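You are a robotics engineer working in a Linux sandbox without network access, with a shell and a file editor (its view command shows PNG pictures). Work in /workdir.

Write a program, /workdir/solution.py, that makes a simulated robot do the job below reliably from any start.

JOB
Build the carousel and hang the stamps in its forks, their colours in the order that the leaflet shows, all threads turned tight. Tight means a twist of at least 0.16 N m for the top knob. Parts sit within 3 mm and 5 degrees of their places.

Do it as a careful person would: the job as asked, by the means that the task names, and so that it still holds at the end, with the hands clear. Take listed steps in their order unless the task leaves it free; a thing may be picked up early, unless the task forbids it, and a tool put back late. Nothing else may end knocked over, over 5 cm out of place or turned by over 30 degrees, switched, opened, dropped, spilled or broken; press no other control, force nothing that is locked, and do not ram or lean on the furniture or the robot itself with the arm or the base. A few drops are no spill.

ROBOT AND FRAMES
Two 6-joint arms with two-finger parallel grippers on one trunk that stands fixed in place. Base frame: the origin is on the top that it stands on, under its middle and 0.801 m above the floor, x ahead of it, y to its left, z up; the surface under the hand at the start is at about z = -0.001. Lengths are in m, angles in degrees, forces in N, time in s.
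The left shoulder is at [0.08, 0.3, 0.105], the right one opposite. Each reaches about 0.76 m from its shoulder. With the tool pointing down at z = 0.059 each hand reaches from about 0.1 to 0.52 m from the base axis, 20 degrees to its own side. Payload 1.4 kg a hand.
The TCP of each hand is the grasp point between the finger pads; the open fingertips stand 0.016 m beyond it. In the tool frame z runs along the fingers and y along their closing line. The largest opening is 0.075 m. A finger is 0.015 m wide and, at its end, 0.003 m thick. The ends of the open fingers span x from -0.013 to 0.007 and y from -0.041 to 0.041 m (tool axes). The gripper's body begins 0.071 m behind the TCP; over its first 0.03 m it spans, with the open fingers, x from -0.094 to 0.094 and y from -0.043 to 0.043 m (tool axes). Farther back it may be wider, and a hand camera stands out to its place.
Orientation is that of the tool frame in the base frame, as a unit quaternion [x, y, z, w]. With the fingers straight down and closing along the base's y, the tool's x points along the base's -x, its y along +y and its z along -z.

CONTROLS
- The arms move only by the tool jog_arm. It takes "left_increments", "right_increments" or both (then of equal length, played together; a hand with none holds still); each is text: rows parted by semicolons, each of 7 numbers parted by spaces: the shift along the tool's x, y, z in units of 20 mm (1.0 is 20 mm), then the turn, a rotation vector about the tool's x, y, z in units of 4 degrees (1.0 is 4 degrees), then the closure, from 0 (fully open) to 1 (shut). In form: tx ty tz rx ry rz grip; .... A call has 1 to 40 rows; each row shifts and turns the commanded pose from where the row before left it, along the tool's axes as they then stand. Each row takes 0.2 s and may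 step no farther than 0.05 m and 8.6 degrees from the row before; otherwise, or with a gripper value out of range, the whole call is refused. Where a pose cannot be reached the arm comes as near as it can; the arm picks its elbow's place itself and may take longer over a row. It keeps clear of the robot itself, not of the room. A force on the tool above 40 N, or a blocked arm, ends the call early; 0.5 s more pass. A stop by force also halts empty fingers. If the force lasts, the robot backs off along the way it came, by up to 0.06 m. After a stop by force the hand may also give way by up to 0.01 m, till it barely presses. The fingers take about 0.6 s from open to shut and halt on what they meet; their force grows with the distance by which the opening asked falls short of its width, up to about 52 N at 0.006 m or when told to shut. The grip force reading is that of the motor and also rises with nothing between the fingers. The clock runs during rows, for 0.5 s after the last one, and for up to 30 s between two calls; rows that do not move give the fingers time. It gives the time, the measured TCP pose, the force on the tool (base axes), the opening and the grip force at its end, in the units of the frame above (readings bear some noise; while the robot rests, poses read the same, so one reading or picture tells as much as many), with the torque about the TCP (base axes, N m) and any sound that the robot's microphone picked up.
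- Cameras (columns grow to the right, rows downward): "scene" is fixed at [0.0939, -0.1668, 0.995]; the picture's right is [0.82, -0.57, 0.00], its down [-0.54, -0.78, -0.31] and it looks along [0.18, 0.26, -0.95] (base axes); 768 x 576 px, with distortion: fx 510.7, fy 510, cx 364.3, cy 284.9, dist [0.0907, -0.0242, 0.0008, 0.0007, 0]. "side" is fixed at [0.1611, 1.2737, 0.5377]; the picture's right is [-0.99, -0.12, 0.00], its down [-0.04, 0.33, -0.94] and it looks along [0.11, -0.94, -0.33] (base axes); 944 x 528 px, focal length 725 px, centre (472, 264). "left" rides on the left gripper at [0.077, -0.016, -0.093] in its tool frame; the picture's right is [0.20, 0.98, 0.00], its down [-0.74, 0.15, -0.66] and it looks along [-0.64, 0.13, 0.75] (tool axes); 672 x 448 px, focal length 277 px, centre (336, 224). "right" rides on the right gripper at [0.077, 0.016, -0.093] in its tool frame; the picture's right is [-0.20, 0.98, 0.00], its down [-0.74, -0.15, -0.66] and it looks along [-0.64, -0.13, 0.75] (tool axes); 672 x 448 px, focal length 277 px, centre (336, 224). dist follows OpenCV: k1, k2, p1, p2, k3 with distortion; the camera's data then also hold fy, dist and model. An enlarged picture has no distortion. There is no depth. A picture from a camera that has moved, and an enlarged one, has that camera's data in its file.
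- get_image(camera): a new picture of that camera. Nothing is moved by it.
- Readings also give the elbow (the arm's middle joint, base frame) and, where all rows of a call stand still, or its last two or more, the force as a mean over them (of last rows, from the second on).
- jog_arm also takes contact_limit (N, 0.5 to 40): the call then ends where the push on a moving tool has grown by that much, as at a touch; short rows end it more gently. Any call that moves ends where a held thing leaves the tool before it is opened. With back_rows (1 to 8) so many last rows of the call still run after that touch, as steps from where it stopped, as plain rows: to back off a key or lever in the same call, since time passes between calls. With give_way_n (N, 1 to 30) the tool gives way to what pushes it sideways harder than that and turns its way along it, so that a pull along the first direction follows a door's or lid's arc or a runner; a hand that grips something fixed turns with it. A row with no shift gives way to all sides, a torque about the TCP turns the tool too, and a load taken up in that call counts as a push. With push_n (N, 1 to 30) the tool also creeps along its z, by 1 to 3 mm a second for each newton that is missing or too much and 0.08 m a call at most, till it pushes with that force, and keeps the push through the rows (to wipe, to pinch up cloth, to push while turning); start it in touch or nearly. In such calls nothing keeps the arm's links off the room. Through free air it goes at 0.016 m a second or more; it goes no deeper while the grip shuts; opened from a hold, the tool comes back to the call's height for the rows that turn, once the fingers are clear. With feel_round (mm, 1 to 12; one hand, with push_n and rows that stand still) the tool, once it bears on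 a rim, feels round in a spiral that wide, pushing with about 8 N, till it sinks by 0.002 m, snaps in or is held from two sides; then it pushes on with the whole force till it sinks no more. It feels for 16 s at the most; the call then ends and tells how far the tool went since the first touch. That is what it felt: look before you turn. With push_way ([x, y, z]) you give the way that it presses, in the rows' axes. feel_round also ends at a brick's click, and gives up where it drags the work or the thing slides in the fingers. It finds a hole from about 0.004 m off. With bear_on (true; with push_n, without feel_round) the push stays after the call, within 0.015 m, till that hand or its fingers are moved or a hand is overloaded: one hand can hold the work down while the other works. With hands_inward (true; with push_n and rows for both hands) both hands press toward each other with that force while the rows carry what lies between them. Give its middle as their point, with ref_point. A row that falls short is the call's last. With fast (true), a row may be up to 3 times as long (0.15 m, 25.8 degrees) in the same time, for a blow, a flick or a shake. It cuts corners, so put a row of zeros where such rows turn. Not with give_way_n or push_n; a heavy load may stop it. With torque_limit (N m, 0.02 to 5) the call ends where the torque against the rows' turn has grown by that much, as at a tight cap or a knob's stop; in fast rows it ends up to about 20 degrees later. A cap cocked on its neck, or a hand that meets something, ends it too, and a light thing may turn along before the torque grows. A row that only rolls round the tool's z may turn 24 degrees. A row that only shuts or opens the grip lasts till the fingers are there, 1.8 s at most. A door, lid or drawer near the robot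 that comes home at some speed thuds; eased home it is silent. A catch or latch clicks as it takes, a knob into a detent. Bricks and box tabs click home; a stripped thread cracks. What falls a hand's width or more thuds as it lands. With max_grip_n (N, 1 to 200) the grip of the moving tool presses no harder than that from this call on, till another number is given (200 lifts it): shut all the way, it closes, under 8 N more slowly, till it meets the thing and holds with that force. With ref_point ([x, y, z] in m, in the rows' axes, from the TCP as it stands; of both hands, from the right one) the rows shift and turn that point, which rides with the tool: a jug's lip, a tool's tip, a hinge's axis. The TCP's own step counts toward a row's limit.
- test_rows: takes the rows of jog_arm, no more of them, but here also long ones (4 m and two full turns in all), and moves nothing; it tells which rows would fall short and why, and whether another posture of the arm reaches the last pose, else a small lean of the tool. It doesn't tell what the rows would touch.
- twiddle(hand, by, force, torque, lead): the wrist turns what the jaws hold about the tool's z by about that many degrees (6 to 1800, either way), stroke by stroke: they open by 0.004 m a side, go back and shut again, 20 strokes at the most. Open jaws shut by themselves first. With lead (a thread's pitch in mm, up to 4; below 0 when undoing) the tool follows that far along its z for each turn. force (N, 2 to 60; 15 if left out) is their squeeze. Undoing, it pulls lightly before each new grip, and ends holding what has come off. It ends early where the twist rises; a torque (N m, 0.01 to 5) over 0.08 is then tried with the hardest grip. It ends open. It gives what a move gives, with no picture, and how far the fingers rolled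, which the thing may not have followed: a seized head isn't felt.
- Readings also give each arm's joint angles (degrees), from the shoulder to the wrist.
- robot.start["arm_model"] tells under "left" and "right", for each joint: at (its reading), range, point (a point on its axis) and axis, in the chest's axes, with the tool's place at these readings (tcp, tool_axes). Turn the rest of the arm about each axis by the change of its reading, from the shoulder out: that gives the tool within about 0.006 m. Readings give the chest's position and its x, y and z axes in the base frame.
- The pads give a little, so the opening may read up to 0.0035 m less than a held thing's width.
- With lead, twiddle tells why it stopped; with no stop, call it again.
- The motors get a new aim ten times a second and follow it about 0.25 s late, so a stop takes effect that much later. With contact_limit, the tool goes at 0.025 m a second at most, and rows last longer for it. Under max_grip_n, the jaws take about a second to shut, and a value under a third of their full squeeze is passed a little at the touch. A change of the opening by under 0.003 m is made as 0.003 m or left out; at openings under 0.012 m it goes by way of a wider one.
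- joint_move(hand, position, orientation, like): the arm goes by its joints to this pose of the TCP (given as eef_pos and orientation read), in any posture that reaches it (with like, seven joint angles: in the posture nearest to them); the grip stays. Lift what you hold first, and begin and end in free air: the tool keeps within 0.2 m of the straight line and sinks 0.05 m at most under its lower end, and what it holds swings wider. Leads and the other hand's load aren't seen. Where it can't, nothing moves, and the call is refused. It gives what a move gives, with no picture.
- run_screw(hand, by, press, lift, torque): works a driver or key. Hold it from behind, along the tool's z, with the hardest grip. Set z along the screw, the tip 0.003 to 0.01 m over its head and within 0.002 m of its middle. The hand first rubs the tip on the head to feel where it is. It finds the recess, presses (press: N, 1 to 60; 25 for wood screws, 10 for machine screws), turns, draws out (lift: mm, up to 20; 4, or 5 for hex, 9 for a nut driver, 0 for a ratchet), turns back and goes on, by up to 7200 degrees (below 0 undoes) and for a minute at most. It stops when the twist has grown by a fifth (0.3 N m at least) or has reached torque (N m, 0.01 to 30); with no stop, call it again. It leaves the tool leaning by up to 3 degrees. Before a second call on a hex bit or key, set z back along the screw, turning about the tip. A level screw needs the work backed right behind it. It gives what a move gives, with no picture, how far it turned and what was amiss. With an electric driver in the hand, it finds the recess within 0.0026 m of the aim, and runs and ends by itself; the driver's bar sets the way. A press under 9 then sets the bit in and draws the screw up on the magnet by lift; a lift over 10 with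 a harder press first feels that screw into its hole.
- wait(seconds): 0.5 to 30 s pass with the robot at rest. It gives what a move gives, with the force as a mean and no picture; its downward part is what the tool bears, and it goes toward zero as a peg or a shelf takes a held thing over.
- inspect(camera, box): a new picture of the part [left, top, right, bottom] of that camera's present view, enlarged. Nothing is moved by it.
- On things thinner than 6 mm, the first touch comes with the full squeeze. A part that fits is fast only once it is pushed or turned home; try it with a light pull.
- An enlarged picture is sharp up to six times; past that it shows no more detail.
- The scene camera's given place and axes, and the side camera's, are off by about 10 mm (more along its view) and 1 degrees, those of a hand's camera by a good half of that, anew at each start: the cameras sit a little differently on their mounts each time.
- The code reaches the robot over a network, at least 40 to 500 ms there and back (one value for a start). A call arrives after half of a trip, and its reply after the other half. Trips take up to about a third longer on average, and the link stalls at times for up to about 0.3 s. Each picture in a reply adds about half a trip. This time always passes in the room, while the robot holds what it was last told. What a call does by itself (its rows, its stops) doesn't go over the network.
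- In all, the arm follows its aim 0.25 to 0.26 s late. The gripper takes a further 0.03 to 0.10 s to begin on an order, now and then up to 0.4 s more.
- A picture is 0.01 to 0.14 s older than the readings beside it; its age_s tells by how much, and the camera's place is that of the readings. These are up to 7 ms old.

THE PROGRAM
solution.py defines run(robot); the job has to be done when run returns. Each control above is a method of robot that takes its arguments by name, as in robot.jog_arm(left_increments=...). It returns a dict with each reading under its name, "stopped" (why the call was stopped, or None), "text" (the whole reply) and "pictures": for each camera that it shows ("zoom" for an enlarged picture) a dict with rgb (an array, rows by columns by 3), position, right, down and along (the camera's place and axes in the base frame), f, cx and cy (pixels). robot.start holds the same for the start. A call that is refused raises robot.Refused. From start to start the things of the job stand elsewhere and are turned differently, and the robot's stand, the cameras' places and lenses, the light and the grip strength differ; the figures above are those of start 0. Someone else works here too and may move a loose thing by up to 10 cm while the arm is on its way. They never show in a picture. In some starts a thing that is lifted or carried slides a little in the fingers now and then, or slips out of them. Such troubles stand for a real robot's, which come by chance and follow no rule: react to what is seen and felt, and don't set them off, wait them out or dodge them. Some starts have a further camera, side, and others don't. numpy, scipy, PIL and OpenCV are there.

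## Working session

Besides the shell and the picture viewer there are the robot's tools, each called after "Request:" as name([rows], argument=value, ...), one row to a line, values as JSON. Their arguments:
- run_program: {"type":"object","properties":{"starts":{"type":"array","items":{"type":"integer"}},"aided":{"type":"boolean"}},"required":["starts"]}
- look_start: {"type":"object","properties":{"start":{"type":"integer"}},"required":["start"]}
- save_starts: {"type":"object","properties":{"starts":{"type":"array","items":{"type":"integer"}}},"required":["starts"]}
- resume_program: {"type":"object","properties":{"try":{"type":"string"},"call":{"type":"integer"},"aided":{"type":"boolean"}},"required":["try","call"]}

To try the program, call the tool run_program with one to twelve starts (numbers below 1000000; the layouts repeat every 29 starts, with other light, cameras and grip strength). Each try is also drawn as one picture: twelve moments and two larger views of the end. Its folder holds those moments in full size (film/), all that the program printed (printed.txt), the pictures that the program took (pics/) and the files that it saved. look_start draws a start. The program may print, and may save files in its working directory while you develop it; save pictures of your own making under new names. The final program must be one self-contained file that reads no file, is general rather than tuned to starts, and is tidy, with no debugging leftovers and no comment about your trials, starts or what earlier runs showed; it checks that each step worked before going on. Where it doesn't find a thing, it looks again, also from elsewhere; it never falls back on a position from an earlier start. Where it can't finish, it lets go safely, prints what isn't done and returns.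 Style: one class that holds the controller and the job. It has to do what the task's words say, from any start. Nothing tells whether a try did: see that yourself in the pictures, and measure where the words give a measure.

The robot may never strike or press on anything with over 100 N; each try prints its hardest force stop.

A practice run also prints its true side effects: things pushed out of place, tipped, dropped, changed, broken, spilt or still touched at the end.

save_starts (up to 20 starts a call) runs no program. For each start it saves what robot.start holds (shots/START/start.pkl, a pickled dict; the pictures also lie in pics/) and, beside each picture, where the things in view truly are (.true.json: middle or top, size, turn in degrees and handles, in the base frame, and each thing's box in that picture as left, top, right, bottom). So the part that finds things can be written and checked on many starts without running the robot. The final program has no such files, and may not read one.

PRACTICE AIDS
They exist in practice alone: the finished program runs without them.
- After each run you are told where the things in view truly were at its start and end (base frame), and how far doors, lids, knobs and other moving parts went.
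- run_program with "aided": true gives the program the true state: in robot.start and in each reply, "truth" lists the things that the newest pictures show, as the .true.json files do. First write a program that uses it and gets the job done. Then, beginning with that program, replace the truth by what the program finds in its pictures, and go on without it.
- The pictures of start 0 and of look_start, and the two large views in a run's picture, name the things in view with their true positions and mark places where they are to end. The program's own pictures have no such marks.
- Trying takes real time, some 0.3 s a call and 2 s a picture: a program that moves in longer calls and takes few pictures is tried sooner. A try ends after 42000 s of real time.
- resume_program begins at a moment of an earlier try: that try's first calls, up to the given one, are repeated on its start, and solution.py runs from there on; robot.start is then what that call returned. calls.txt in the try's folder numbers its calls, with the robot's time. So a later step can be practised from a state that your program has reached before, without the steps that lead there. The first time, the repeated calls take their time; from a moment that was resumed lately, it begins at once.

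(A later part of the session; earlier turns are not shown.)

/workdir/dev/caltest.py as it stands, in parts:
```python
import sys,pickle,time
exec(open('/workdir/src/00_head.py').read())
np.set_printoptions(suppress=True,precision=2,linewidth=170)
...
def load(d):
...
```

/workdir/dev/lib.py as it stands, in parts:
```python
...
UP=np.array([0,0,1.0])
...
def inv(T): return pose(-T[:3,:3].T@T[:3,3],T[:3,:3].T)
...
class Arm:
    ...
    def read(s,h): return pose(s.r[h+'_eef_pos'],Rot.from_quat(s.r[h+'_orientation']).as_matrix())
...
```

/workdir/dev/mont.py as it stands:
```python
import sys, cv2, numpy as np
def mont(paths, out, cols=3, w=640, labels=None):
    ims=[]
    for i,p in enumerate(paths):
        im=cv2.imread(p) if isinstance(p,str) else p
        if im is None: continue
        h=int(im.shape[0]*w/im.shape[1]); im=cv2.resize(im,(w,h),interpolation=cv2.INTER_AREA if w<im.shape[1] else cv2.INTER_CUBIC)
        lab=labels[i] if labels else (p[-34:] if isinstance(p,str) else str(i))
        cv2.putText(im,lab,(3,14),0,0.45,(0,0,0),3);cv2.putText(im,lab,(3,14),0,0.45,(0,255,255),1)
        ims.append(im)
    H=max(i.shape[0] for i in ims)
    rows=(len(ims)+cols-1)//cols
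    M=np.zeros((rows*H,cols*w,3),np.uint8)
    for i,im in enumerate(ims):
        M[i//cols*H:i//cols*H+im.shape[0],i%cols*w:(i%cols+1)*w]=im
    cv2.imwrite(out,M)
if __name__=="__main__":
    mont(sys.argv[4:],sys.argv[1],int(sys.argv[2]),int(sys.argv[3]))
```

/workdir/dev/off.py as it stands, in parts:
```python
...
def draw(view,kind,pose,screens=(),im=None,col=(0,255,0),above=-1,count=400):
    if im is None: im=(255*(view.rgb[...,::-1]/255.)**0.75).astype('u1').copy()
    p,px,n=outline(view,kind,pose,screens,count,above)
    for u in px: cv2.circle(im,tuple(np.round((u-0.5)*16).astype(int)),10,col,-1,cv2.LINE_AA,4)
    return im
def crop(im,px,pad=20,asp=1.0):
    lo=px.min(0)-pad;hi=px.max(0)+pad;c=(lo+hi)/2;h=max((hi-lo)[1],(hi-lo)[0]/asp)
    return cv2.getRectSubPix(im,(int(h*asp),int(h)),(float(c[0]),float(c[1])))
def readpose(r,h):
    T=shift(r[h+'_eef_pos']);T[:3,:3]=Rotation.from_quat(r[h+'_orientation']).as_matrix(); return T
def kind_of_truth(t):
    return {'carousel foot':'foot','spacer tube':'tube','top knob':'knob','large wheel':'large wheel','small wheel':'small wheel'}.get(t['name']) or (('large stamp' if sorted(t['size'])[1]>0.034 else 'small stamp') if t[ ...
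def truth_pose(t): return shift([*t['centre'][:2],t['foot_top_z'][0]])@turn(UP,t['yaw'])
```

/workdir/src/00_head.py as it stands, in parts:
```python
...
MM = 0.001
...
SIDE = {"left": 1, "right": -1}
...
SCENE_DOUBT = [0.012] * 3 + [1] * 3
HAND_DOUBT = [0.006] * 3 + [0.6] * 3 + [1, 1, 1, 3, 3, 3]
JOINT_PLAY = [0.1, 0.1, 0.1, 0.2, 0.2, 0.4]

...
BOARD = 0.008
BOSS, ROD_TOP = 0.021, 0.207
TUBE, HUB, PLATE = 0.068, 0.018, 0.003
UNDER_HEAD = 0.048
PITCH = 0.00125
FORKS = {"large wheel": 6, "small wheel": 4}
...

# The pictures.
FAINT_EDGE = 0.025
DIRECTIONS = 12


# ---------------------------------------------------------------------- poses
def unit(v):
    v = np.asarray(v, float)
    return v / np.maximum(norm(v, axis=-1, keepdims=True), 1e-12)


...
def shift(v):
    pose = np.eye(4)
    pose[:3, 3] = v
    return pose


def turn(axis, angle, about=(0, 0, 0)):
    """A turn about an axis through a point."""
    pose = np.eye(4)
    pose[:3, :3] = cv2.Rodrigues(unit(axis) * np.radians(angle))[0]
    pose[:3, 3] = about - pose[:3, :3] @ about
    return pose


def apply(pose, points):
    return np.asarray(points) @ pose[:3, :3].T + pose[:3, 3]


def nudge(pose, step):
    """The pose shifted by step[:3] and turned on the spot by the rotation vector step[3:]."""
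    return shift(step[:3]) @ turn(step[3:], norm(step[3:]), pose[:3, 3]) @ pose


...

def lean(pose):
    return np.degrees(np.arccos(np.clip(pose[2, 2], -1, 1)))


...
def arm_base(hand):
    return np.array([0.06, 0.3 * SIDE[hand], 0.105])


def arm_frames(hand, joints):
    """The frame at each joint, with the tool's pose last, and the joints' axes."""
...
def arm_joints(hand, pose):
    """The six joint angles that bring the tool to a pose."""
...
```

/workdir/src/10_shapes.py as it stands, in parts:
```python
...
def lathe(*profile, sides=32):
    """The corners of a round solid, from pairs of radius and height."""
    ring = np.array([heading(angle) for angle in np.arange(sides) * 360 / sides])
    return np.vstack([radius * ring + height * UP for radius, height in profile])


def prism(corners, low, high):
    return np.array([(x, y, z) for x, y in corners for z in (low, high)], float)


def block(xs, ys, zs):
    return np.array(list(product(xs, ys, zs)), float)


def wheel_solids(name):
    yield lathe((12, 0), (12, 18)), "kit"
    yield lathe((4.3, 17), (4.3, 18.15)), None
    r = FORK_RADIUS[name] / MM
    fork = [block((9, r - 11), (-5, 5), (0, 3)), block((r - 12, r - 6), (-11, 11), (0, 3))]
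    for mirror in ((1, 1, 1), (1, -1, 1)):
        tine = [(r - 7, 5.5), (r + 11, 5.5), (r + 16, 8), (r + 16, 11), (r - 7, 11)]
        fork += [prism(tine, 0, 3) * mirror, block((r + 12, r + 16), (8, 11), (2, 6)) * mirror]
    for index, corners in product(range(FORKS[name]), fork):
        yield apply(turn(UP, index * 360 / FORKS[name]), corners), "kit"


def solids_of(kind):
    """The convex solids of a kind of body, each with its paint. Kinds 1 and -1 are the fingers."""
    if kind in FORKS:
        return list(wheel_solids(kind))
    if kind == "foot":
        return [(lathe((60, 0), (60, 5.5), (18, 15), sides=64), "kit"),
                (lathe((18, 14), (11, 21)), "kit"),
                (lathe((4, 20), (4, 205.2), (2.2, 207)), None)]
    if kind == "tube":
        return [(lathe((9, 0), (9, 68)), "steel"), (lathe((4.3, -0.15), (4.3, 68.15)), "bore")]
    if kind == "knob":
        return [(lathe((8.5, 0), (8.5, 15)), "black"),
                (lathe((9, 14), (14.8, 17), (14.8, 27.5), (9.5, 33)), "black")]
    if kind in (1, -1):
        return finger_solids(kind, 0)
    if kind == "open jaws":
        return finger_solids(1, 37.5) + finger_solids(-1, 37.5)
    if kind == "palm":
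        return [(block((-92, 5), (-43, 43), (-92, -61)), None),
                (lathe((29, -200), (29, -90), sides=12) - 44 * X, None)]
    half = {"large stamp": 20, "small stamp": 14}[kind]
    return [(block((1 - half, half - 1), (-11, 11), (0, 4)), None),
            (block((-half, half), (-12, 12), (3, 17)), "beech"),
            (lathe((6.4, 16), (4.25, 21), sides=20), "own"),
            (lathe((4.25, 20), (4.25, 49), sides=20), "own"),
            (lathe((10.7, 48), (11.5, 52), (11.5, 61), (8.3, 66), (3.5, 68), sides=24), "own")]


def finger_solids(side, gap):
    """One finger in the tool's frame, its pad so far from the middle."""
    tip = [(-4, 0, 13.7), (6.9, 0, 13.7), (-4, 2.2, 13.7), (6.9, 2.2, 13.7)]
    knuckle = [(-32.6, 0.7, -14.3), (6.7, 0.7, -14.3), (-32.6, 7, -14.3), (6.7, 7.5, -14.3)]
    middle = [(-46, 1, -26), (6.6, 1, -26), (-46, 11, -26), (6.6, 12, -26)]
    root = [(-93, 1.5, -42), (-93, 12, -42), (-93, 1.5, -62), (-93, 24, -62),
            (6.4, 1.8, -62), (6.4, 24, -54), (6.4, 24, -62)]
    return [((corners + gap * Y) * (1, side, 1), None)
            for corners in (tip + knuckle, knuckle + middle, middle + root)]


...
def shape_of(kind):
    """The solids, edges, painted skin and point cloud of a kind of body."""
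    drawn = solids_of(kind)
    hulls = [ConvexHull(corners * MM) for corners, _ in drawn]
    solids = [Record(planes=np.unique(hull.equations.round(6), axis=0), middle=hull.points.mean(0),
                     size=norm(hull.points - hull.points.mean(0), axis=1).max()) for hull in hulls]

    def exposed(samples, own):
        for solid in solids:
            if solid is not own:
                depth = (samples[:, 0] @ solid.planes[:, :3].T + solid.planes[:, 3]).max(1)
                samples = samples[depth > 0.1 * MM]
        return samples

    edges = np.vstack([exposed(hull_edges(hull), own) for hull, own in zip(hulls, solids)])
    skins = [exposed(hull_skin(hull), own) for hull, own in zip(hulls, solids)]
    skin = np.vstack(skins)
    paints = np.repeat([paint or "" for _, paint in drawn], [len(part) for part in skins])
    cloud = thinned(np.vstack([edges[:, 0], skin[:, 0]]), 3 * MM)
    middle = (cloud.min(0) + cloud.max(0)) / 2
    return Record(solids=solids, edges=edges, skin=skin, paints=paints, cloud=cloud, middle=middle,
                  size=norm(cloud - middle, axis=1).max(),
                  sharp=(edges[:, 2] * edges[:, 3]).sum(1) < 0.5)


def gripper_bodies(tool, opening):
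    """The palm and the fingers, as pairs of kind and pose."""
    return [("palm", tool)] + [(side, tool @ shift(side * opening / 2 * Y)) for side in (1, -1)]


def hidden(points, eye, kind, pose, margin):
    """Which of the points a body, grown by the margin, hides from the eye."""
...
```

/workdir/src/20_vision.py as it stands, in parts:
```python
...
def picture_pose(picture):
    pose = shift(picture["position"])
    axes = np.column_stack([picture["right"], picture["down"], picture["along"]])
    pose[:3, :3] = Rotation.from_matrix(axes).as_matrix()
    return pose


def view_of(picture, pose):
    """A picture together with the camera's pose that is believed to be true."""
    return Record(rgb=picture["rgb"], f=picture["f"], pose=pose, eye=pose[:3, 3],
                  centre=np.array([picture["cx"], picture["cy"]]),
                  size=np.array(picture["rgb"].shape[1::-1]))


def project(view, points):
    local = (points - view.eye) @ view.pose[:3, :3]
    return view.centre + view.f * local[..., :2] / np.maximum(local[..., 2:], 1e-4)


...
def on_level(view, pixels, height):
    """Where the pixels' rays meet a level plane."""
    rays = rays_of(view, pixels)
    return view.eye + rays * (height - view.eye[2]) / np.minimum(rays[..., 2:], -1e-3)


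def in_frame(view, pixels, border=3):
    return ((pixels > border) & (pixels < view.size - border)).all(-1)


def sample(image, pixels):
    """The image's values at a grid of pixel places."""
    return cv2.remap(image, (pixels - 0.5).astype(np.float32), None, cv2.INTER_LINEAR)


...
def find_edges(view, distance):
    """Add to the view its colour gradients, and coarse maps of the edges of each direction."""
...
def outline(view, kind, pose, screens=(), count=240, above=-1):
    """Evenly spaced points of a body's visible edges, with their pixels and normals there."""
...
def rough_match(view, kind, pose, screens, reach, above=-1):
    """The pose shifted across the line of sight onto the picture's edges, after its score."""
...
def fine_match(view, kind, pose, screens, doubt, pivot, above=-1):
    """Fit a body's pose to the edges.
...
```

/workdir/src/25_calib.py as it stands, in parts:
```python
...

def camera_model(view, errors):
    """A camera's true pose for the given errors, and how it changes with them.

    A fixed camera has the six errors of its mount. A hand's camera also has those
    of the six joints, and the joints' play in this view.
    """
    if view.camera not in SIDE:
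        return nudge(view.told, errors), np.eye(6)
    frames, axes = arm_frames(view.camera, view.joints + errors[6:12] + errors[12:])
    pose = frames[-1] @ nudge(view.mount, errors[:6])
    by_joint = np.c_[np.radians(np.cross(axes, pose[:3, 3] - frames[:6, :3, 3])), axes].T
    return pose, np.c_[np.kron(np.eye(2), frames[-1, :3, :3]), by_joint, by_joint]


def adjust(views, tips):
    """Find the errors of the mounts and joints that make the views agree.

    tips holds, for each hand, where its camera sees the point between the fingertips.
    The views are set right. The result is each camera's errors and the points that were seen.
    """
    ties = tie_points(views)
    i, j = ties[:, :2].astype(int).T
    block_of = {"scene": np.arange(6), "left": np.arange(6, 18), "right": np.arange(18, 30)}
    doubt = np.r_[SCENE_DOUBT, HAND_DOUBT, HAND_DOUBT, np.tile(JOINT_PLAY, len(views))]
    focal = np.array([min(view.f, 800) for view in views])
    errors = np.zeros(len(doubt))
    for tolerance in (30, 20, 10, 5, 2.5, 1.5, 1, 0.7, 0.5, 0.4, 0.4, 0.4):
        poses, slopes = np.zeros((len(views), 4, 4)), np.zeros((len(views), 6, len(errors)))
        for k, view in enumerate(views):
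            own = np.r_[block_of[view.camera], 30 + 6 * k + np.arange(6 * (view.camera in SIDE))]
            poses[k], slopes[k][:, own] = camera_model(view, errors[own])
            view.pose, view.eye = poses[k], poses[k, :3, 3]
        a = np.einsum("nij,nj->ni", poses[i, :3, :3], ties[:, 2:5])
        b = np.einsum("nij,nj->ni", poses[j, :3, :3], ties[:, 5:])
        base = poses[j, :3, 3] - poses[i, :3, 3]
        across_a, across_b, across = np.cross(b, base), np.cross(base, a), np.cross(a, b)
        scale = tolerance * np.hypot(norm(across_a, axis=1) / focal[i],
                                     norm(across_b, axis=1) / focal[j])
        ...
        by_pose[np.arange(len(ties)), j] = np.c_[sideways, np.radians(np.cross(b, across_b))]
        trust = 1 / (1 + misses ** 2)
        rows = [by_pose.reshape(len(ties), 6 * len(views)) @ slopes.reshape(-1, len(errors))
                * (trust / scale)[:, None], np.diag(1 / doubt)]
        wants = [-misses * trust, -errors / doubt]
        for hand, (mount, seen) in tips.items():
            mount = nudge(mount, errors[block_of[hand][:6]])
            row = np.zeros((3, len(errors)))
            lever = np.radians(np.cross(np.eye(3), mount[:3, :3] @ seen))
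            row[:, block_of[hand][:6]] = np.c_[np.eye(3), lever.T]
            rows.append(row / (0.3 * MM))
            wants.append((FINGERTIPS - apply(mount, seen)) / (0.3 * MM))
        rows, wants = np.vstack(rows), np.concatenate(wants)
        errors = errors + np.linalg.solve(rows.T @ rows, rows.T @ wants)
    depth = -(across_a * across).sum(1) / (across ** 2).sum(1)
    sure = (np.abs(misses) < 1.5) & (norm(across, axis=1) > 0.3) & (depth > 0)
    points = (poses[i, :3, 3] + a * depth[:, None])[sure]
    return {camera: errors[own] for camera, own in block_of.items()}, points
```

```bash
cd /workdir && python3 - <<'E'
s=open('/workdir/src/25_calib.py').read()
a=s.index("def camera_model");b=s.index("def adjust")
s=s[:a]+'''def stand_of(hand, errors):
    """The move that takes an arm's base from where it is told to be to where it is."""
    return nudge(shift(arm_base(hand)), errors) @ shift(-arm_base(hand))


def camera_model(view, errors):
    """A camera's true pose for the given errors, and how it changes with them.

    A fixed camera has the six errors of its mount. A hand's camera has six more each
    for the arm's joints, for the arm's base and for the joints' play in this view.
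    """
    if view.camera not in SIDE:
        return nudge(view.told, errors), np.eye(6)
    mount, joints, base, play = errors.reshape(4, 6)
    frames, axes = arm_frames(view.camera, view.joints + joints + play)
    pose = frames[-1] @ nudge(view.mount, mount)
    by_mount = np.kron(np.eye(2), frames[-1, :3, :3])
    by_joint = np.c_[np.radians(np.cross(axes, pose[:3, 3] - frames[:6, :3, 3])), axes].T
    by_base = leverage(pose[:3, 3] - arm_base(view.camera))
    return stand_of(view.camera, base) @ pose, np.c_[by_mount, by_joint, by_base, by_joint]


'''+s[b:]
s=s.replace('''{"scene": np.arange(6), "left": np.arange(6, 18), "right": np.arange(18, 30)}''','''{"scene": np.arange(6), "left": np.arange(6, 24), "right": np.arange(24, 42)}''').replace("30 + 6 * k","42 + 6 * k")
s=s.replace('''            lever = np.radians(np.cross(np.eye(3), mount[:3, :3] @ seen))
            row[:, block_of[hand][:6]] = np.c_[np.eye(3), lever.T]
''','''            row[:, block_of[hand][:6]] = leverage(mount[:3, :3] @ seen)[:3]
''')
open('/workdir/src/25_calib.py','w').write(s)
s=open('/workdir/src/00_head.py').read()
s=s.replace("[1, 1, 1, 3, 3, 3]","[1, 1, 1, 3, 3, 3] + [0.002] * 3 + [0.3] * 3").replace("[0.1, 0.1, 0.1, 0.2, 0.2, 0.4]","[0.07, 0.07, 0.07, 0.12, 0.12, 0.2]")
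s=s.replace('''def lean(pose):''','''def leverage(arm):
    """The matrix that turns a small step of a body into that of a point so far from it."""
    matrix = np.eye(6)
    matrix[:3, 3:] = np.radians(np.cross(np.eye(3), arm)).T
    return matrix


def lean(pose):''')
open('/workdir/src/00_head.py','w').write(s)
E
cat > /tmp/a.py <<'E'
exec(open('/workdir/dev/off.py').read())
NAMES='red orange yellow green blue black white purple teal pink'.split()
C={}
for st in range(4,10):
    L=pickle.load(open(f'runs/005_start{st}/log.pkl','rb'))
    tr=pickle.load(open(f'runs/005_start{st}/log.pkl','rb'))[0]['r']['truth']
    V=[find_edges(view_of(l['pic'],picture_pose(l['pic'])),1.1) for l in L if l['cam']=='scene' and l['box'] is not None and l['tag']!='leaflet']
    wood=np.median(np.vstack([v.rgb.reshape(-1,3) for v in V[:3]]),0);print(st,wood,len([t for t in tr if t['name']=='office stamp']),[np.median(l['pic']['rgb'][:200].reshape(-1,3),0) for l in L[:6]])
    gain=np.array([180,150,112])/wood;si=0
    for t in tr:
        k=kind_of_truth(t)
        if not k: continue
        nm=k
        if 'stamp' in k: nm=NAMES[si];si+=1
        if t['tilt']: print('  ',t);continue
        best=None
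        for v in V:
            if not in_frame(v,project(v,np.array(t['centre'])),70): continue
            P=truth_pose(t);sc,Q=rough_match(v,k,P,(),0.04);m=fine_match(v,k,Q,(),[.006]*3+[.5,.5,3],shape_of(k).middle)
            if best is None or m.score>best[0].score: best=m,v
        if not best or best[0].score<0.5: print('  miss',nm,best and best[0].score);continue
        m,v=best;sh=shape_of(k);P=apply(m.pose,sh.skin[:,0]);fc=((sh.skin[:,1]@m.pose[:3,:3].T)*unit(v.eye-P)).sum(1)
        ok=(fc>0.4)&~hidden(P,v.eye,k,m.pose,-0.00012)
        for p in set(sh.paints[ok])-{''}:
            c=np.median(sample(v.rgb,project(v,P[ok&(sh.paints==p)])[None])[0],0)*gain
            C.setdefault(nm if p=='own' else (k if k=='foot' else '')+str(p)+'_',[]).append(c)
        C.setdefault('score '+k,[]).append([m.score*100])
for k,c in sorted(C.items()): print(k,len(c),np.median(c,0).round(),np.min(c,0).round(),np.max(c,0).round())
E
python3 /tmp/a.py
```

```text
4 [191. 151. 107.] 10 [array([176., 147., 107.]), array([186., 178., 173.]), array([173., 163., 157.]), array([136., 111.,  75.]), array([168., 144., 113.]), array([191., 160., 122.])]
  miss yellow 0.45391886369093437
  miss green 0.4840547310283
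  miss tube 0.12796492181036115
  miss white 0.4728383819729533
  miss pink 0.37807389701006705
5 [178. 150. 117.] 10 [array([168., 142., 109.]), array([196., 166., 134.]), array([161., 137., 107.]), array([158., 131., 100.]), array([ 69., 100., 146.]), array([185., 165., 154.])]
  miss orange 0.48117788020713836
  miss yellow 0.4763412711313643
  miss green 0.30100976182841566
  miss blue 0.4522580379240384
  miss black 0.44282240054832733
  miss white 0.35190648905100413
  miss purple 0.2389086140517691
  miss teal 0.46452372426830624
  miss pink 0.3492335484898585
   {'name': 'top knob', 'centre': [0.05, -0.156, 0.011], 'size': [0.03, 0.03, 0.033], 'yaw': 72.0, 'tilt': 71, 'foot_top_z': [-0.011, 0.034]}
6 [209. 177. 136.] 10 [array([162., 134.,  96.]), array([175., 150., 118.]), array([175., 154., 122.]), array([206., 170., 120.]), array([106., 147., 166.]), array([218., 192., 163.])]
  miss white 0.44744308284652967
   {'name': 'office stamp', 'centre': [0.363, 0.188, 0.003], 'size': [0.028, 0.024, 0.068], 'yaw': -142.0, 'tilt': 88, 'foot_top_z': [-0.011, 0.016]}
  miss pink 0.47540144496729536
7 [174. 155. 123.] 10 [array([170., 152., 120.]), array([191., 175., 169.]), array([218., 205., 171.]), array([130., 111.,  84.]), array([ 61.,  94., 133.]), array([174., 161., 149.])]
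  miss red 0.4530882147708646
  miss orange 0.44809653625397144
  miss yellow 0.48483123121337757
  miss green 0.4298422481795026
  miss black 0.4892062453777766
  miss white 0.38129163033781444
  miss purple 0.45846659806463524
   {'name': 'office stamp', 'centre': [0.406, 0.295, 0.005], 'size': [0.028, 0.024, 0.068], 'yaw': -89.0, 'tilt': 88, 'foot_top_z': [-0.008, 0.019]}
  miss pink 0.4296328686668435
8 [183. 149. 114.] 10 [array([139., 112.,  81.]), array([184., 172., 170.]), array([180., 163., 160.]), array([148., 120.,  89.]), array([196., 177., 164.]), array([172., 150., 130.])]
   {'name': 'spacer tube', 'centre': [0.139, -0.358, 0.001], 'size': [0.018, 0.018, 0.068], 'yaw': 96.0, 'tilt': 90, 'foot_top_z': [-0.011, 0.013]}
  miss orange 0.4888059550925362
  miss yellow 0.412369521711715
  miss blue 0.492078940792311
  miss white 0.42182313856745407
  miss teal 0.47653891108769925
  miss pink 0.39789164458732434
9 [134. 113.  83.] 10 [array([152., 132., 103.]), array([182., 175., 172.]), array([177., 161., 135.]), array([135., 109.,  78.]), array([154., 137., 138.]), array([162., 141., 144.])]
  miss red 0.48096528485575746
  miss orange 0.49357203075760336
  miss yellow 0.4875531825465771
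  miss green 0.47600311476648305
  miss blue 0.30404799639972413
  miss black 0.4882811322085254
  miss white 0.3611308089373073
  miss purple 0.4723161269085709
  miss teal 0.4679700132064182
  miss pink 0.3253477183320747
beech_ 19 [160. 129.  89.] [103.  80.  52.] [191. 157. 115.]
black 3 [47. 42. 39.] [46. 41. 36.] [48. 45. 43.]
black_ 4 [51. 49. 48.] [48. 48. 47.] [55. 54. 50.]
blue 3 [ 61.  88. 133.] [ 49.  70. 111.] [ 65.  94. 153.]
bore_ 10 [47. 36. 25.] [16. 13. 11.] [73. 61. 47.]
footkit_ 6 [46. 64. 50.] [42. 62. 48.] [53. 71. 56.]
green 2 [ 67. 108.  65.] [57. 88. 52.] [ 77. 128.  77.]
kit_ 12 [43. 60. 46.] [38. 56. 42.] [53. 70. 54.]
orange 2 [201. 109.  47.] [186. 103.  45.] [215. 114.  49.]
purple 3 [ 99.  74. 124.] [80. 57. 89.] [107.  79. 126.]
red 4 [162.  55.  47.] [144.  49.  41.] [169.  57.  48.]
score foot 6 [81.] [65.] [83.]
score knob 4 [88.] [79.] [92.]
score large stamp 15 [56.] [51.] [60.]
score large wheel 6 [75.] [72.] [83.]
score small stamp 4 [55.] [54.] [65.]
score small wheel 6 [71.] [64.] [81.]
score tube 10 [79.] [69.] [85.]
steel_ 10 [134. 127. 112.] [103.  96.  89.] [166. 156. 152.]
teal 1 [ 61. 124. 126.] [ 61. 124. 126.] [ 61. 124. 126.]
yellow 1 [204. 168.  55.] [204. 168.  55.] [204. 168.  55.]
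```

```bash
cd /workdir && cat > /tmp/a.py <<'E'
exec(open('/workdir/dev/off.py').read())
I=[]
for st in (4,8):
    L=pickle.load(open(f'runs/005_start{st}/log.pkl','rb'));tr=L[0]['r']['truth']
    v=[find_edges(view_of(l['pic'],picture_pose(l['pic'])),1.1) for l in L if l['tag']=='stamps'][0];n=0
    for t in tr:
        k=kind_of_truth(t)
        if not k or 'stamp' not in k or not in_frame(v,project(v,np.array(t['centre'])),70) or n>=6: continue
        ms=[]
        for y in (0,90):
            P=truth_pose(t)@turn(UP,y);sc,Q=rough_match(v,k,P,(),0.04);ms.append(fine_match(v,k,Q,(),[.006]*3+[.5,.5,5],shape_of(k).middle))
        print([round(m.score,2) for m in ms],end=' ');m=max(ms,key=lambda m:m.score);n+=1
        V=Record(**vars(v));V.rgb=cv2.resize(v.rgb,None,fx=3,fy=3,interpolation=cv2.INTER_CUBIC);V.f*=3;V.centre=v.centre*3;V.size=v.size*3
        I.append(crop(draw(V,k,m.pose,col=(255,0,255),count=200),outline(V,k,m.pose)[1]))
mont(I,'dev/m1.png',6,300)
E
python3 /tmp/a.py
```

```text
[np.float64(0.52), np.float64(0.28)] [np.float64(0.58), np.float64(0.33)] [np.float64(0.44), np.float64(0.3)] [np.float64(0.52), np.float64(0.33)] [np.float64(0.56), np.float64(0.41)] [np.float64(0.44), np.float64(0.3)] [np.float64(0.54), np.float64(0.37)] [np.float64(0.47), np.float64(0.36)] [np.float64(0.34), np.float64(0.36)] [np.float64(0.46), np.float64(0.25)] [np.float64(0.39), np.float64(0.29)] [np.float64(0.43), np.float64(0.26)] 
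```

View /workdir/dev/m1.png

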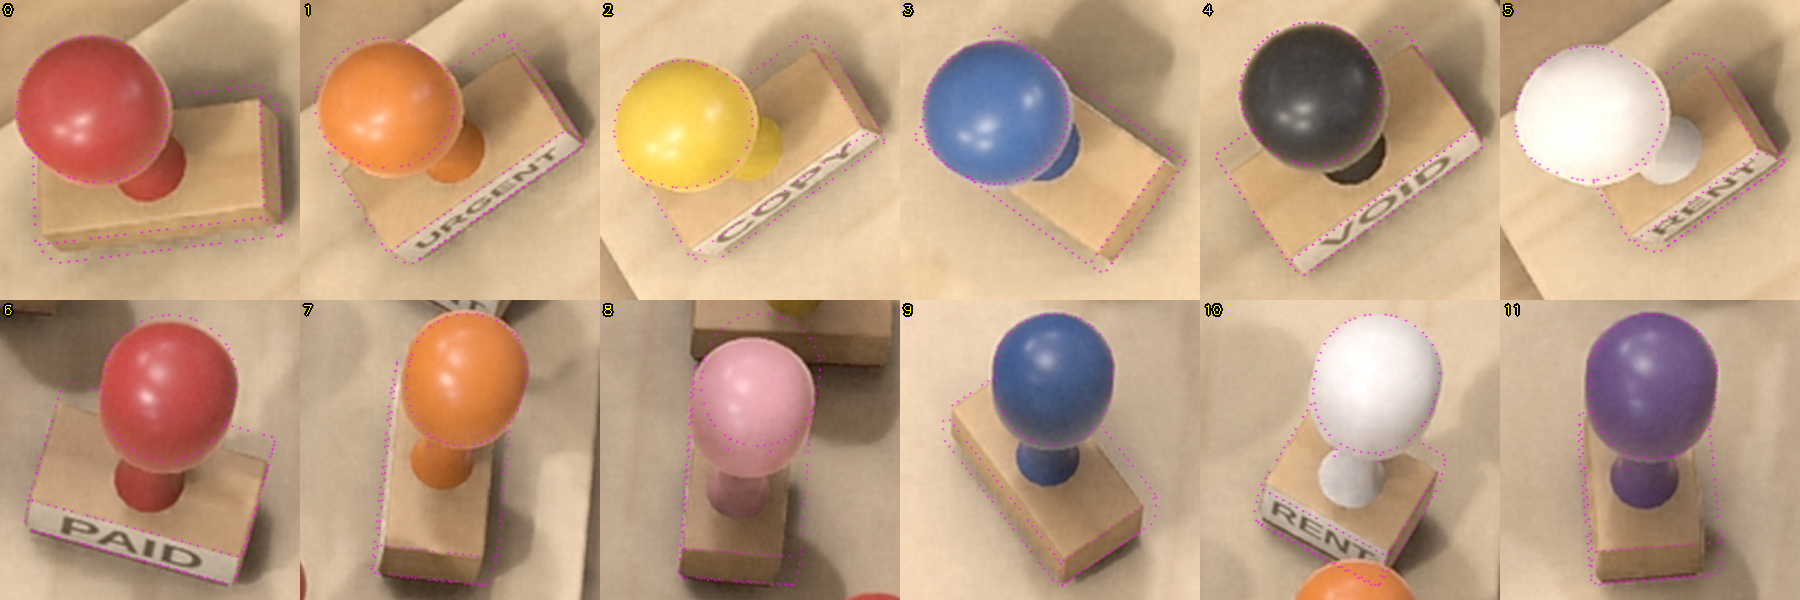

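```bash
cd /workdir && cat > dev/dims.py <<'E'
exec(open('/workdir/dev/off.py').read())
D=dict(hw=10,sw=9,hl=20,sl=14,rub=3,bt=17,fr=6,fz=21,nr=4.25,r0=10.7,z0=48,r1=11.8,z1=52,r2=11.8,z2=61,r3=8.3,z3=66,r4=3.5,
  p0=0.5,p1=3.5,sp=5,c0=12,c1=6,ti=5.5,to=11,ch=11,te=16,ty=8,l0=12,ly=8,lz=6,hub=12,hz=18,bore=4.3,
  ks=9,kz0=14,kr=14.8,kz1=17,kz2=27.5,kt=9.5,f1=5.5,f2=18,f3=15,f4=11,f5=21)
base=solids_of
def solids_of(kind):
    d=Record(**D)
    if kind in FORKS:
        r=FORK_RADIUS[kind]/MM;out=[(lathe((d.hub,0),(d.hub,d.hz)),'kit'),(lathe((d.bore,d.hz-1),(d.bore,d.hz+.15)),None)]
        fork=[block((9,r-d.c0+1),(-d.sp,d.sp),(d.p0,d.p1)),block((r-d.c0,r-d.c1),(-d.to,d.to),(d.p0,d.p1))]
        for m in ((1,1,1),(1,-1,1)):
            fork+=[prism([(r-d.c1-1,d.ti),(r+d.ch,d.ti),(r+d.te,d.ty),(r+d.te,d.to),(r-d.c1-1,d.to)],d.p0,d.p1)*m,block((r+d.l0,r+d.te),(d.ly,d.to),(d.p1-1,d.lz))*m]
        return out+[(apply(turn(UP,i*360/FORKS[kind]),c),'kit') for i in range(FORKS[kind]) for c in fork]
    if kind=='knob': return [(lathe((d.ks,0),(d.ks,d.kz0+1)),'black'),(lathe((d.ks+.3,d.kz0),(d.kr,d.kz1),(d.kr,d.kz2),(d.kt,33)),'black')]
    if kind=='foot': return [(lathe((60,0),(60,d.f1),(d.f2,d.f3),sides=64),'kit'),(lathe((d.f2,d.f3-.5),(d.f4,d.f5)),'kit'),(lathe((4,19),(4,205.2),(2.2,207)),None)]
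    if kind not in('large stamp','small stamp'): return base(kind)
    a,b=(d.hl,d.hw) if kind[0]=='l' else (d.sl,d.sw)
    return [(block((1-a,a-1),(1-b,b-1),(0,d.rub+1)),None),(block((-a,a),(-b,b),(d.rub,d.bt)),'beech'),(lathe((d.fr,d.bt+.15),(d.nr,d.fz),sides=20),'own'),(lathe((d.nr,d.fz-1),(d.nr,d.z0+1),sides=20),'own'),(lathe((d.r0,d.z0),(d.r1,d.z1),(d.r2,d.z2),(d.r3,d.z3),(d.r4,68),sides=24),'own')]
def refine(C,keys,steps=(1,.5,.5,.25)):
    def total(keep=False):
        shape_of.cache_clear();s=0
        for c in C:
            m=fine_match(c[0],c[1],c[2],c[3],[.004]*3+[.7,.7,3],np.array([0,0,.01]));s+=m.score
            if keep: c[2]=m.pose
        return s/len(C)
    for st in steps:
        total(True);best=total()
        for k in keys:
            for sg in (1,-1):
                D[k]+=sg*st;t=total()
                if t>best+0.0007: best=t;break
                D[k]-=sg*st
        print(len(C),st,round(best,3),{k:round(D[k],2) for k in keys},flush=True)
STAMP='hw sw hl sl rub bt fr fz nr r0 z0 r1 z1 r2 z2 r3 z3 r4'.split();WHEEL='p0 p1 sp c0 c1 ti to ch te ty l0 ly lz hub hz bore'.split();KNOB='ks kz0 kr kz1 kz2 kt'.split();FOOT='f1 f2 f3 f4 f5'.split()
E
cat > /tmp/a.py <<'E'
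exec(open('/workdir/dev/dims.py').read())
C=[];want=sys.argv[1]
L=pickle.load(open('runs/006_start0/log.pkl','rb'));_,E,_=pickle.load(open('runs/004_start0/cal.pkl','rb'))
tr=pickle.load(open('runs/004_start0/log.pkl','rb'))[0]['truth'];G=shift([-.0055,.0095,-.004])@turn(UP,1.8,[.381,.091,0])@turn(Y,.8,[.381,.091,0.05])
def add(v,tr,G,scr0,reach,th,occl):
    for t in tr:
        k=kind_of_truth(t)
        if not k or t['tilt'] or not in_frame(v,project(v,apply(G,t['centre']) if k!='foot' else (G@truth_pose(t))[:3,3]),40) or not any(w in k for w in want.split(',')): continue
        scr=scr0+[(kind_of_truth(u),G@truth_pose(u)) for u in tr if occl and u is not t and u['name']=='office stamp' and 'stamp' in k and norm(u['centre']-v.eye)<norm(t['centre']-v.eye) and unit(u['centre']-v.eye)@unit(t['centre']-v.eye)>0.985]
        sc,Q=rough_match(v,k,G@truth_pose(t),scr,reach);m=fine_match(v,k,Q,scr,[.006]*3+[.7,.7,3],shape_of(k).middle)
        if m.score>th and len(outline(v,k,m.pose,scr)[0])>120: C.append([v,k,m.pose,scr])
for i in (15,17,18,20,22,24,25,27,28):
    l=L[i];h=l['cam'];M=inv(readpose(l['r'],h))@picture_pose(l['pic'])
    tool=arm_frames(h,arm_joints(h,readpose(l['r'],h))+E[h][6:])[0][-1]
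    add(find_edges(view_of(l['pic'],tool@nudge(M,E[h][:6])),0.15),tr,G,gripper_bodies(tool,l['r'][h+'_width'])[1:],0.025 if i==22 else 0.008,0.35,True)
for st in (4,8):
    L=pickle.load(open(f'runs/005_start{st}/log.pkl','rb'))
    for l in L:
        if l['tag'] in('stamps','large wheel','top knob'): add(find_edges(view_of(l['pic'],picture_pose(l['pic'])),1.1),L[0]['r']['truth'],np.eye(4),[],0.04,0.6,False)
if want=='stamp': refine(C,STAMP)
else:
    refine([c for c in C if 'wheel' in c[1]],WHEEL);refine([c for c in C if 'knob' in c[1]],KNOB);refine([c for c in C if 'foot' in c[1]],FOOT)
mont([crop(draw(*c,col=(255,0,255),count=300),outline(*c)[1]) for c in C[:10]],f'dev/m_{want[0]}.png',5,380)
E
(python3 /tmp/a.py stamp > /tmp/o1 2>&1 &  python3 /tmp/a.py wheel,knob,foot > /tmp/o2 2>&1; wait); cat /tmp/o1 /tmp/o2
```

```text
24 1 0.691 {'hw': 10, 'sw': 9, 'hl': 20, 'sl': 14, 'rub': 3, 'bt': 17, 'fr': 6, 'fz': 22, 'nr': 4.25, 'r0': 10.7, 'z0': 48, 'r1': 11.8, 'z1': 53, 'r2': 11.8, 'z2': 62, 'r3': 8.3, 'z3': 67, 'r4': 4.5}
24 0.5 0.721 {'hw': 10.0, 'sw': 9.5, 'hl': 20.0, 'sl': 13.5, 'rub': 3.0, 'bt': 17.0, 'fr': 6.5, 'fz': 21.5, 'nr': 4.25, 'r0': 11.2, 'z0': 48.5, 'r1': 11.8, 'z1': 53.0, 'r2': 11.8, 'z2': 62.0, 'r3': 8.3, 'z3': 67.0, 'r4': 4.5}
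24 0.5 0.729 {'hw': 10.0, 'sw': 10.0, 'hl': 20.0, 'sl': 14.0, 'rub': 3.0, 'bt': 17.0, 'fr': 6.5, 'fz': 21.5, 'nr': 4.25, 'r0': 11.2, 'z0': 48.5, 'r1': 11.8, 'z1': 53.0, 'r2': 11.8, 'z2': 62.0, 'r3': 8.3, 'z3': 67.0, 'r4': 4.5}
24 0.25 0.74 {'hw': 10.0, 'sw': 9.75, 'hl': 19.75, 'sl': 13.75, 'rub': 3.0, 'bt': 17.0, 'fr': 6.5, 'fz': 21.75, 'nr': 4.5, 'r0': 11.2, 'z0': 48.5, 'r1': 11.8, 'z1': 52.75, 'r2': 11.8, 'z2': 62.0, 'r3': 8.55, 'z3': 67.0, 'r4': 4.5}
6 1 0.83 {'p0': 1.5, 'p1': 3.5, 'sp': 5, 'c0': 12, 'c1': 6, 'ti': 5.5, 'to': 11, 'ch': 11, 'te': 16, 'ty': 9, 'l0': 12, 'ly': 8, 'lz': 6, 'hub': 12, 'hz': 19, 'bore': 4.3}
6 0.5 0.851 {'p0': 1.5, 'p1': 3.5, 'sp': 5.0, 'c0': 12.0, 'c1': 5.5, 'ti': 5.5, 'to': 11.0, 'ch': 11.5, 'te': 16.0, 'ty': 9.5, 'l0': 12.0, 'ly': 8.0, 'lz': 6.0, 'hub': 12.0, 'hz': 19.0, 'bore': 4.3}
6 0.5 0.855 {'p0': 1.5, 'p1': 3.5, 'sp': 5.0, 'c0': 12.0, 'c1': 5.5, 'ti': 5.5, 'to': 11.0, 'ch': 12.0, 'te': 16.0, 'ty': 9.5, 'l0': 12.0, 'ly': 8.0, 'lz': 5.5, 'hub': 12.0, 'hz': 19.0, 'bore': 4.3}
6 0.25 0.86 {'p0': 1.5, 'p1': 3.5, 'sp': 5.0, 'c0': 12.0, 'c1': 5.75, 'ti': 5.5, 'to': 11.0, 'ch': 11.75, 'te': 16.0, 'ty': 9.5, 'l0': 12.0, 'ly': 8.0, 'lz': 5.5, 'hub': 12.0, 'hz': 19.0, 'bore': 4.3}
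4 1 0.783 {'ks': 9, 'kz0': 14, 'kr': 14.8, 'kz1': 17, 'kz2': 28.5, 'kt': 8.5}
4 0.5 0.801 {'ks': 9.0, 'kz0': 14.5, 'kr': 14.8, 'kz1': 17.0, 'kz2': 28.5, 'kt': 8.5}
4 0.5 0.809 {'ks': 9.0, 'kz0': 14.5, 'kr': 14.8, 'kz1': 17.0, 'kz2': 28.0, 'kt': 9.0}
4 0.25 0.81 {'ks': 9.0, 'kz0': 14.5, 'kr': 14.8, 'kz1': 17.0, 'kz2': 28.0, 'kt': 9.0}
2 1 0.603 {'f1': 5.5, 'f2': 19, 'f3': 16, 'f4': 12, 'f5': 22}
2 0.5 0.702 {'f1': 6.0, 'f2': 19.5, 'f3': 15.5, 'f4': 12.0, 'f5': 22.0}
2 0.5 0.702 {'f1': 6.0, 'f2': 20.0, 'f3': 15.0, 'f4': 12.0, 'f5': 22.0}
2 0.25 0.705 {'f1': 6.0, 'f2': 20.25, 'f3': 15.0, 'f4': 11.75, 'f5': 22.0}
```

```bash
cd /workdir && python3 - <<'E'
s=open('/workdir/src/10_shapes.py').read()
a=s.index("    fork = [block((9");b=s.index("    for index, corners in product(range(FORKS")
s=s[:a]+'''    fork = [block((9, r - 11), (-5, 5), (0.3, 2.6)), block((r - 12, r - 5.7), (-11, 11), (0.3, 2.6))]
    tine = prism([(r - 7, 5.5), (r + 12, 5.5), (r + 16, 9.5), (r + 16, 11), (r - 7, 11)], 0.3, 2.6)
    lip = block((r + 12, r + 16), (8, 11), (2, 4.6))
    fork += [part * (1, side, 1) for part in (tine, lip) for side in (1, -1)]
'''+s[b:]
s=s.replace('''lathe((60, 0), (60, 5.5), (18, 15), sides=64)''','''lathe((60, 0), (60, 6), (20, 15), sides=64)''').replace("lathe((18, 14), (11, 21))","lathe((20, 14.5), (12, 22))")
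s=s.replace("lathe((8.5, 0), (8.5, 15))","lathe((9, 0), (9, 15))").replace("lathe((9, 14), (14.8, 17), (14.8, 27.5), (9.5, 33))","lathe((9.3, 14.3), (14.8, 17), (14.8, 28), (9, 33))")
a=s.index("    return [(block((1 - half");b=s.index("def finger_solids")
s=s[:a]+'''    return [(block((1 - half, half - 1), (-9, 9), (0, 4)), None),
            (block((-half, half), (-9.9, 9.9), (3, 17)), None),
            (lathe((6.5, 17.15), (4.5, 21.7), sides=20), "own"),
            (lathe((4.5, 20), (4.5, 49), sides=20), "own"),
            (lathe((11.2, 48.4), (11.9, 52.7), (11.9, 62), (8.5, 66.8), (4.5, 68), sides=24), "own")]


'''+s[b:]
s=s.replace('{"large stamp": 20, "small stamp": 14}','{"large stamp": 19.9, "small stamp": 13.9}')
# one paint for each thing: solids are painted or not
s=s.replace('"kit"','True').replace('"own"','True').replace('"black"','True').replace('"steel"','True').replace('"bore"','False').replace(', None',', False')
s=s.replace('each with its paint. Kinds 1 and -1 are the fingers.','and whether each has its colour.\n\n    The kinds 1 and -1 are the two fingers.\n    ')
s=s.replace('''    paints = np.repeat([paint or "" for _, paint in drawn], [len(part) for part in skins])
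''','''    painted = np.repeat([coloured for _, coloured in drawn], [len(part) for part in skins])
''').replace("skin=skin, paints=paints,","skin=skin[painted],")
open('/workdir/src/10_shapes.py','w').write(s)
s=open('/workdir/src/00_head.py').read()
s=s.replace("BOSS, ROD_TOP = 0.021, 0.207","BOSS, ROD_TOP = 0.022, 0.207").replace("0.068, 0.018, 0.003","0.068, 0.018, 0.0026").replace("UNDER_HEAD = 0.048","UNDER_HEAD = 0.0484")
s=s.replace('''
# The pictures.
''','''STAMP_PAINTS = {"red": (165, 56, 48), "orange": (205, 112, 48), "yellow": (208, 172, 56),
                "green": (70, 122, 72), "blue": (60, 90, 142), "black": (48, 45, 43),
                "white": (212, 204, 198), "purple": (100, 72, 124), "teal": (62, 130, 130),
                "pink": (210, 142, 152)}
PAINTS = {**STAMP_PAINTS, "bottle green": (45, 62, 48), "steel": (140, 138, 138),
          "bore": (40, 33, 26)}
WOOD = (180, 150, 112)

# For each kind of thing: the turn after which it looks the same, the height and radius of the
# spot by which it is first noticed, and the ways in which it lies when it has fallen over.
KINDS = {
    "foot": Record(period=0, spot=0.012, radius=0.05, falls=[]),
    "tube": Record(period=0, spot=0.065, radius=0.008, falls=[(X, 90)]),
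    "knob": Record(period=0, spot=0.022, radius=0.015, falls=[(X, 71), (X, 90), (X, 180)]),
    "large wheel": Record(period=60, spot=0.009, radius=0.016, falls=[(X, 180)]),
    "small wheel": Record(period=90, spot=0.009, radius=0.016, falls=[(X, 180)]),
    "large stamp": Record(period=180, spot=0.057, radius=0.012, falls=[(X, 88), (Y, 100)]),
    "small stamp": Record(period=180, spot=0.057, radius=0.012, falls=[(X, 88), (Y, 92.5)]),
}

# The pictures.
''')
open('/workdir/src/00_head.py','w').write(s)
E
cat > src/22_search.py <<'E'


# ------------------------------------------------------------- finding things

def tones_of(rgb):
    return np.log(np.asarray(rgb, np.float32) + 12)


def balanced_tones(view):
    """The view's colours, with the light's strength and cast judged from the wooden top."""
    pixels = view.rgb[::8, ::8].reshape(-1, 3)
    red, green, blue = tones_of(pixels).T
    wooden = (np.abs(red - green - 0.17) < 0.11) & (np.abs(green - blue - 0.3) < 0.13)
    gain = WOOD / np.median(pixels[wooden], 0) if wooden.sum() > 100 else 1
    return tones_of(cv2.GaussianBlur(view.rgb, (0, 0), 0.8) * gain)


def colour_distance(tones, paint):
    """How unlike a paint the tones are: a squared distance in units of the usual spread."""
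    wanted = tones_of(PAINTS[paint])
    grey, chroma = unit(np.ones(3)), wanted - wanted.mean()
    axes = np.array([grey / 0.7, unit(chroma) / (0.08 + 0.2 * norm(chroma)),
                     np.cross(grey, unit(chroma)) / (0.06 + 0.08 * norm(chroma))], np.float32)
    return np.square((tones - wanted) @ axes.T) @ np.ones(3, np.float32)


def spots(view, paint, radius, count):
    """The clearest round patches of a paint, as strength and pixel."""
    step = max(1, int(radius * view.f / view.distance / 3))
    size = radius * view.f / view.distance / step
    like = np.exp(-0.5 * colour_distance(view.tones[::step, ::step], paint))
    blob = cv2.GaussianBlur(like, (0, 0), 0.55 * size) - cv2.GaussianBlur(like, (0, 0), 1.3 * size)
    kernel = np.ones((2 * int(size) + 1,) * 2, np.uint8)
    rows, columns = np.nonzero((blob >= cv2.dilate(blob, kernel)) & (blob > 0.04))
    pixels = np.c_[columns, rows] * step + 0.5
    places = on_level(view, pixels, 0.03)
    near = norm(places - view.aim, axis=1) < 1.2 * view.radius
    order = np.argsort(-blob[rows, columns][near])[:count]
    return list(zip(blob[rows, columns][near][order], pixels[near][order]))


@lru_cache(maxsize=None)
def resting_poses(kind, fallen):
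    """The poses in which a thing can stand, or lie, on a level top."""
    poses = []
    for axis, angle in KINDS[kind].falls if fallen else [(X, 0)]:
        pose = turn(axis, angle)
        cloud = apply(pose, shape_of(kind).cloud)
        period = 360 if angle % 180 else KINDS[kind].period or 1
        step = min(12, np.degrees(10 * MM / np.ptp(cloud[:, :2], axis=0).max()))
        poses += [shift(-cloud[:, 2].min() * UP) @ turn(UP, yaw) @ pose
                  for yaw in np.arange(0, period, step)]
    return poses


def has_its_paint(view, thing, pose, screens=()):
    """Whether the picture shows the thing's colour where the pose puts it."""
    if thing.paint == "steel":
        return True
    skin = shape_of(thing.kind).skin[::3]
    points = apply(pose, skin[:, 0])
    points = points[(skin[:, 1] @ pose[:3, :3].T * unit(view.eye - points)).sum(1) > 0.4]
    for body, margin in [((thing.kind, pose), -0.12 * MM)] + [(body, MM) for body in screens]:
        points = points[~hidden(points, view.eye, *body, margin)]
    pixels = project(view, points)
    pixels = pixels[in_frame(view, pixels)]
    if len(pixels) < 5:
        return False
    tone = np.median(sample(view.tones, pixels[None])[0], 0)
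    rivals = STAMP_PAINTS if "stamp" in thing.kind else [thing.paint]
    least = min(colour_distance(tone, paint) for paint in rivals)
    return colour_distance(tone, thing.paint) <= min(least, 12)


def search(views, thing, taken, fallen):
    """The best match for a loose thing in the views, apart from the places that are taken."""
    kind, found = KINDS[thing.kind], []
    marks = [(thing.paint, kind.radius)] + [("bore", 0.004)] * (thing.kind == "tube" and not fallen)
    leads = []
    for paint, radius in marks:
        seen = [(strength, view, pixel) for view in views
                for strength, pixel in spots(view, paint, radius, 12)]
        count = 6 if fallen or kind.period else 60
        leads += sorted(seen, key=lambda lead: -lead[0])[:count * (1 + (paint in GREYS))]
    for _, view, pixel in leads:
        guesses = []
        for rest in resting_poses(thing.kind, fallen):
            spot = apply(rest, kind.spot * UP)
            guess = shift(on_level(view, pixel, spot[2] + BOARD / 2) - spot) @ rest
            guesses.append(rough_match(view, thing.kind, guess, (), max(0.012, kind.radius / 2)))
        for score, guess in sorted(guesses, key=lambda pair: -pair[0])[:2]:
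            if score < 0.45:
                continue
            middle = shape_of(thing.kind).middle
            match = fine_match(view, thing.kind, guess, (), RESTING, middle)
            free = all(norm(apply(match.pose, middle) - place) > 0.016 for place in taken)
            if free and has_its_paint(view, thing, match.pose):
                match.view = view
                found.append(match)
    return max(found, key=lambda match: match.score, default=None)
E
python3 - <<'E'
s=open('/workdir/src/00_head.py').read()
s=s.replace("WOOD = (",'GREYS = ("black", "white", "steel")\nWOOD = (').replace("DIRECTIONS = 12\n","DIRECTIONS = 12\nRESTING = [0.006] * 3 + [0.7, 0.7, 6]\n")
open('/workdir/src/00_head.py','w').write(s)
E
cat > dev/tsurvey.py <<'E'
exec(open('/workdir/dev/off.py').read())
NAMES=list(STAMP_PAINTS);I=[];N=[]
for st in map(int,sys.argv[1:]):
    L=pickle.load(open(f'runs/005_start{st}/log.pkl','rb'));tr=L[0]['r']['truth'];t0=time.time()
    V=[find_edges(view_of(l['pic'],picture_pose(l['pic'])),1.1) for l in L if l['tag'] in('tile','spacer tube','top knob','office stamp')]
    for v in V: v.aim=on_level(v,v.size/2,0.03);v.distance=(v.aim-v.eye)@v.pose[:3,2];v.radius=0.25;v.tones=balanced_tones(v)
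    si=0;taken=[];out=[]
    for t in tr:
        k=kind_of_truth(t)
        if not k: continue
        p={'tube':'steel','knob':'black'}.get(k,'bottle green')
        if 'stamp' in k: p=NAMES[si];si+=1
        th=Record(kind=k,paint=p);ms=[search(V,th,taken,f) for f in (False,True)];m=max([m for m in ms if m],key=lambda m:m.score,default=None)
        if not m: out.append(f'{p} {k} NONE');continue
        c=apply(m.pose,shape_of(k).middle);d=min(norm(c-u['centre']) for u in tr if u is t or k=='tube'==kind_of_truth(u))
        fp=[search(V,th,taken+[c]+[c-t['centre']+u['centre'] for u in tr if k=='tube'==kind_of_truth(u)]+[c+t['centre']-u['centre'] for u in tr if k=='tube'==kind_of_truth(u)],f) for f in (False,True)]
        taken.append(c);sc=lambda ms:'/'.join('%.0f'%(100*m.score) if m else '-' for m in ms)
        out.append(f"{p if 'stamp' in k else k} {sc(ms)} fp {sc(fp)}"+(' TILT' if t['tilt'] else '')+(' WRONG' if d>0.05 else ''))
        for q in [m]*int(d>0.05 or m.score<0.55 or t['tilt']>0)+[f for f in fp if f and f.score>0.5]:
            I.append(crop(draw(q.view,k,q.pose,col=(255,0,255),count=80),outline(q.view,k,q.pose)[1]));N.append(f'{st} {p} {k} {q.score:.2f}')
    print(st,round(time.time()-t0),' | '.join(out))
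mont(I,'dev/m1.png',8,220,N)
E
python3 dev/tsurvey.py 4 5 6 7 8 9
```

```text
Traceback (most recent call last):
  File "/workdir/dev/tsurvey.py", line 13, in <module>
    th=Record(kind=k,paint=p);ms=[search(V,th,taken,f) for f in (False,True)];m=max([m for m in ms if m],key=lambda m:m.score,default=None)
                                  ~~~~~~^^^^^^^^^^^^^^
  File "src", line 571, in search
  File "src", line 532, in resting_poses
  File "src", line 306, in shape_of
  File "src", line 277, in hull_skin
ValueError: operands could not be broadcast together with shapes (6274,3,3) (6274,3,0) 
```

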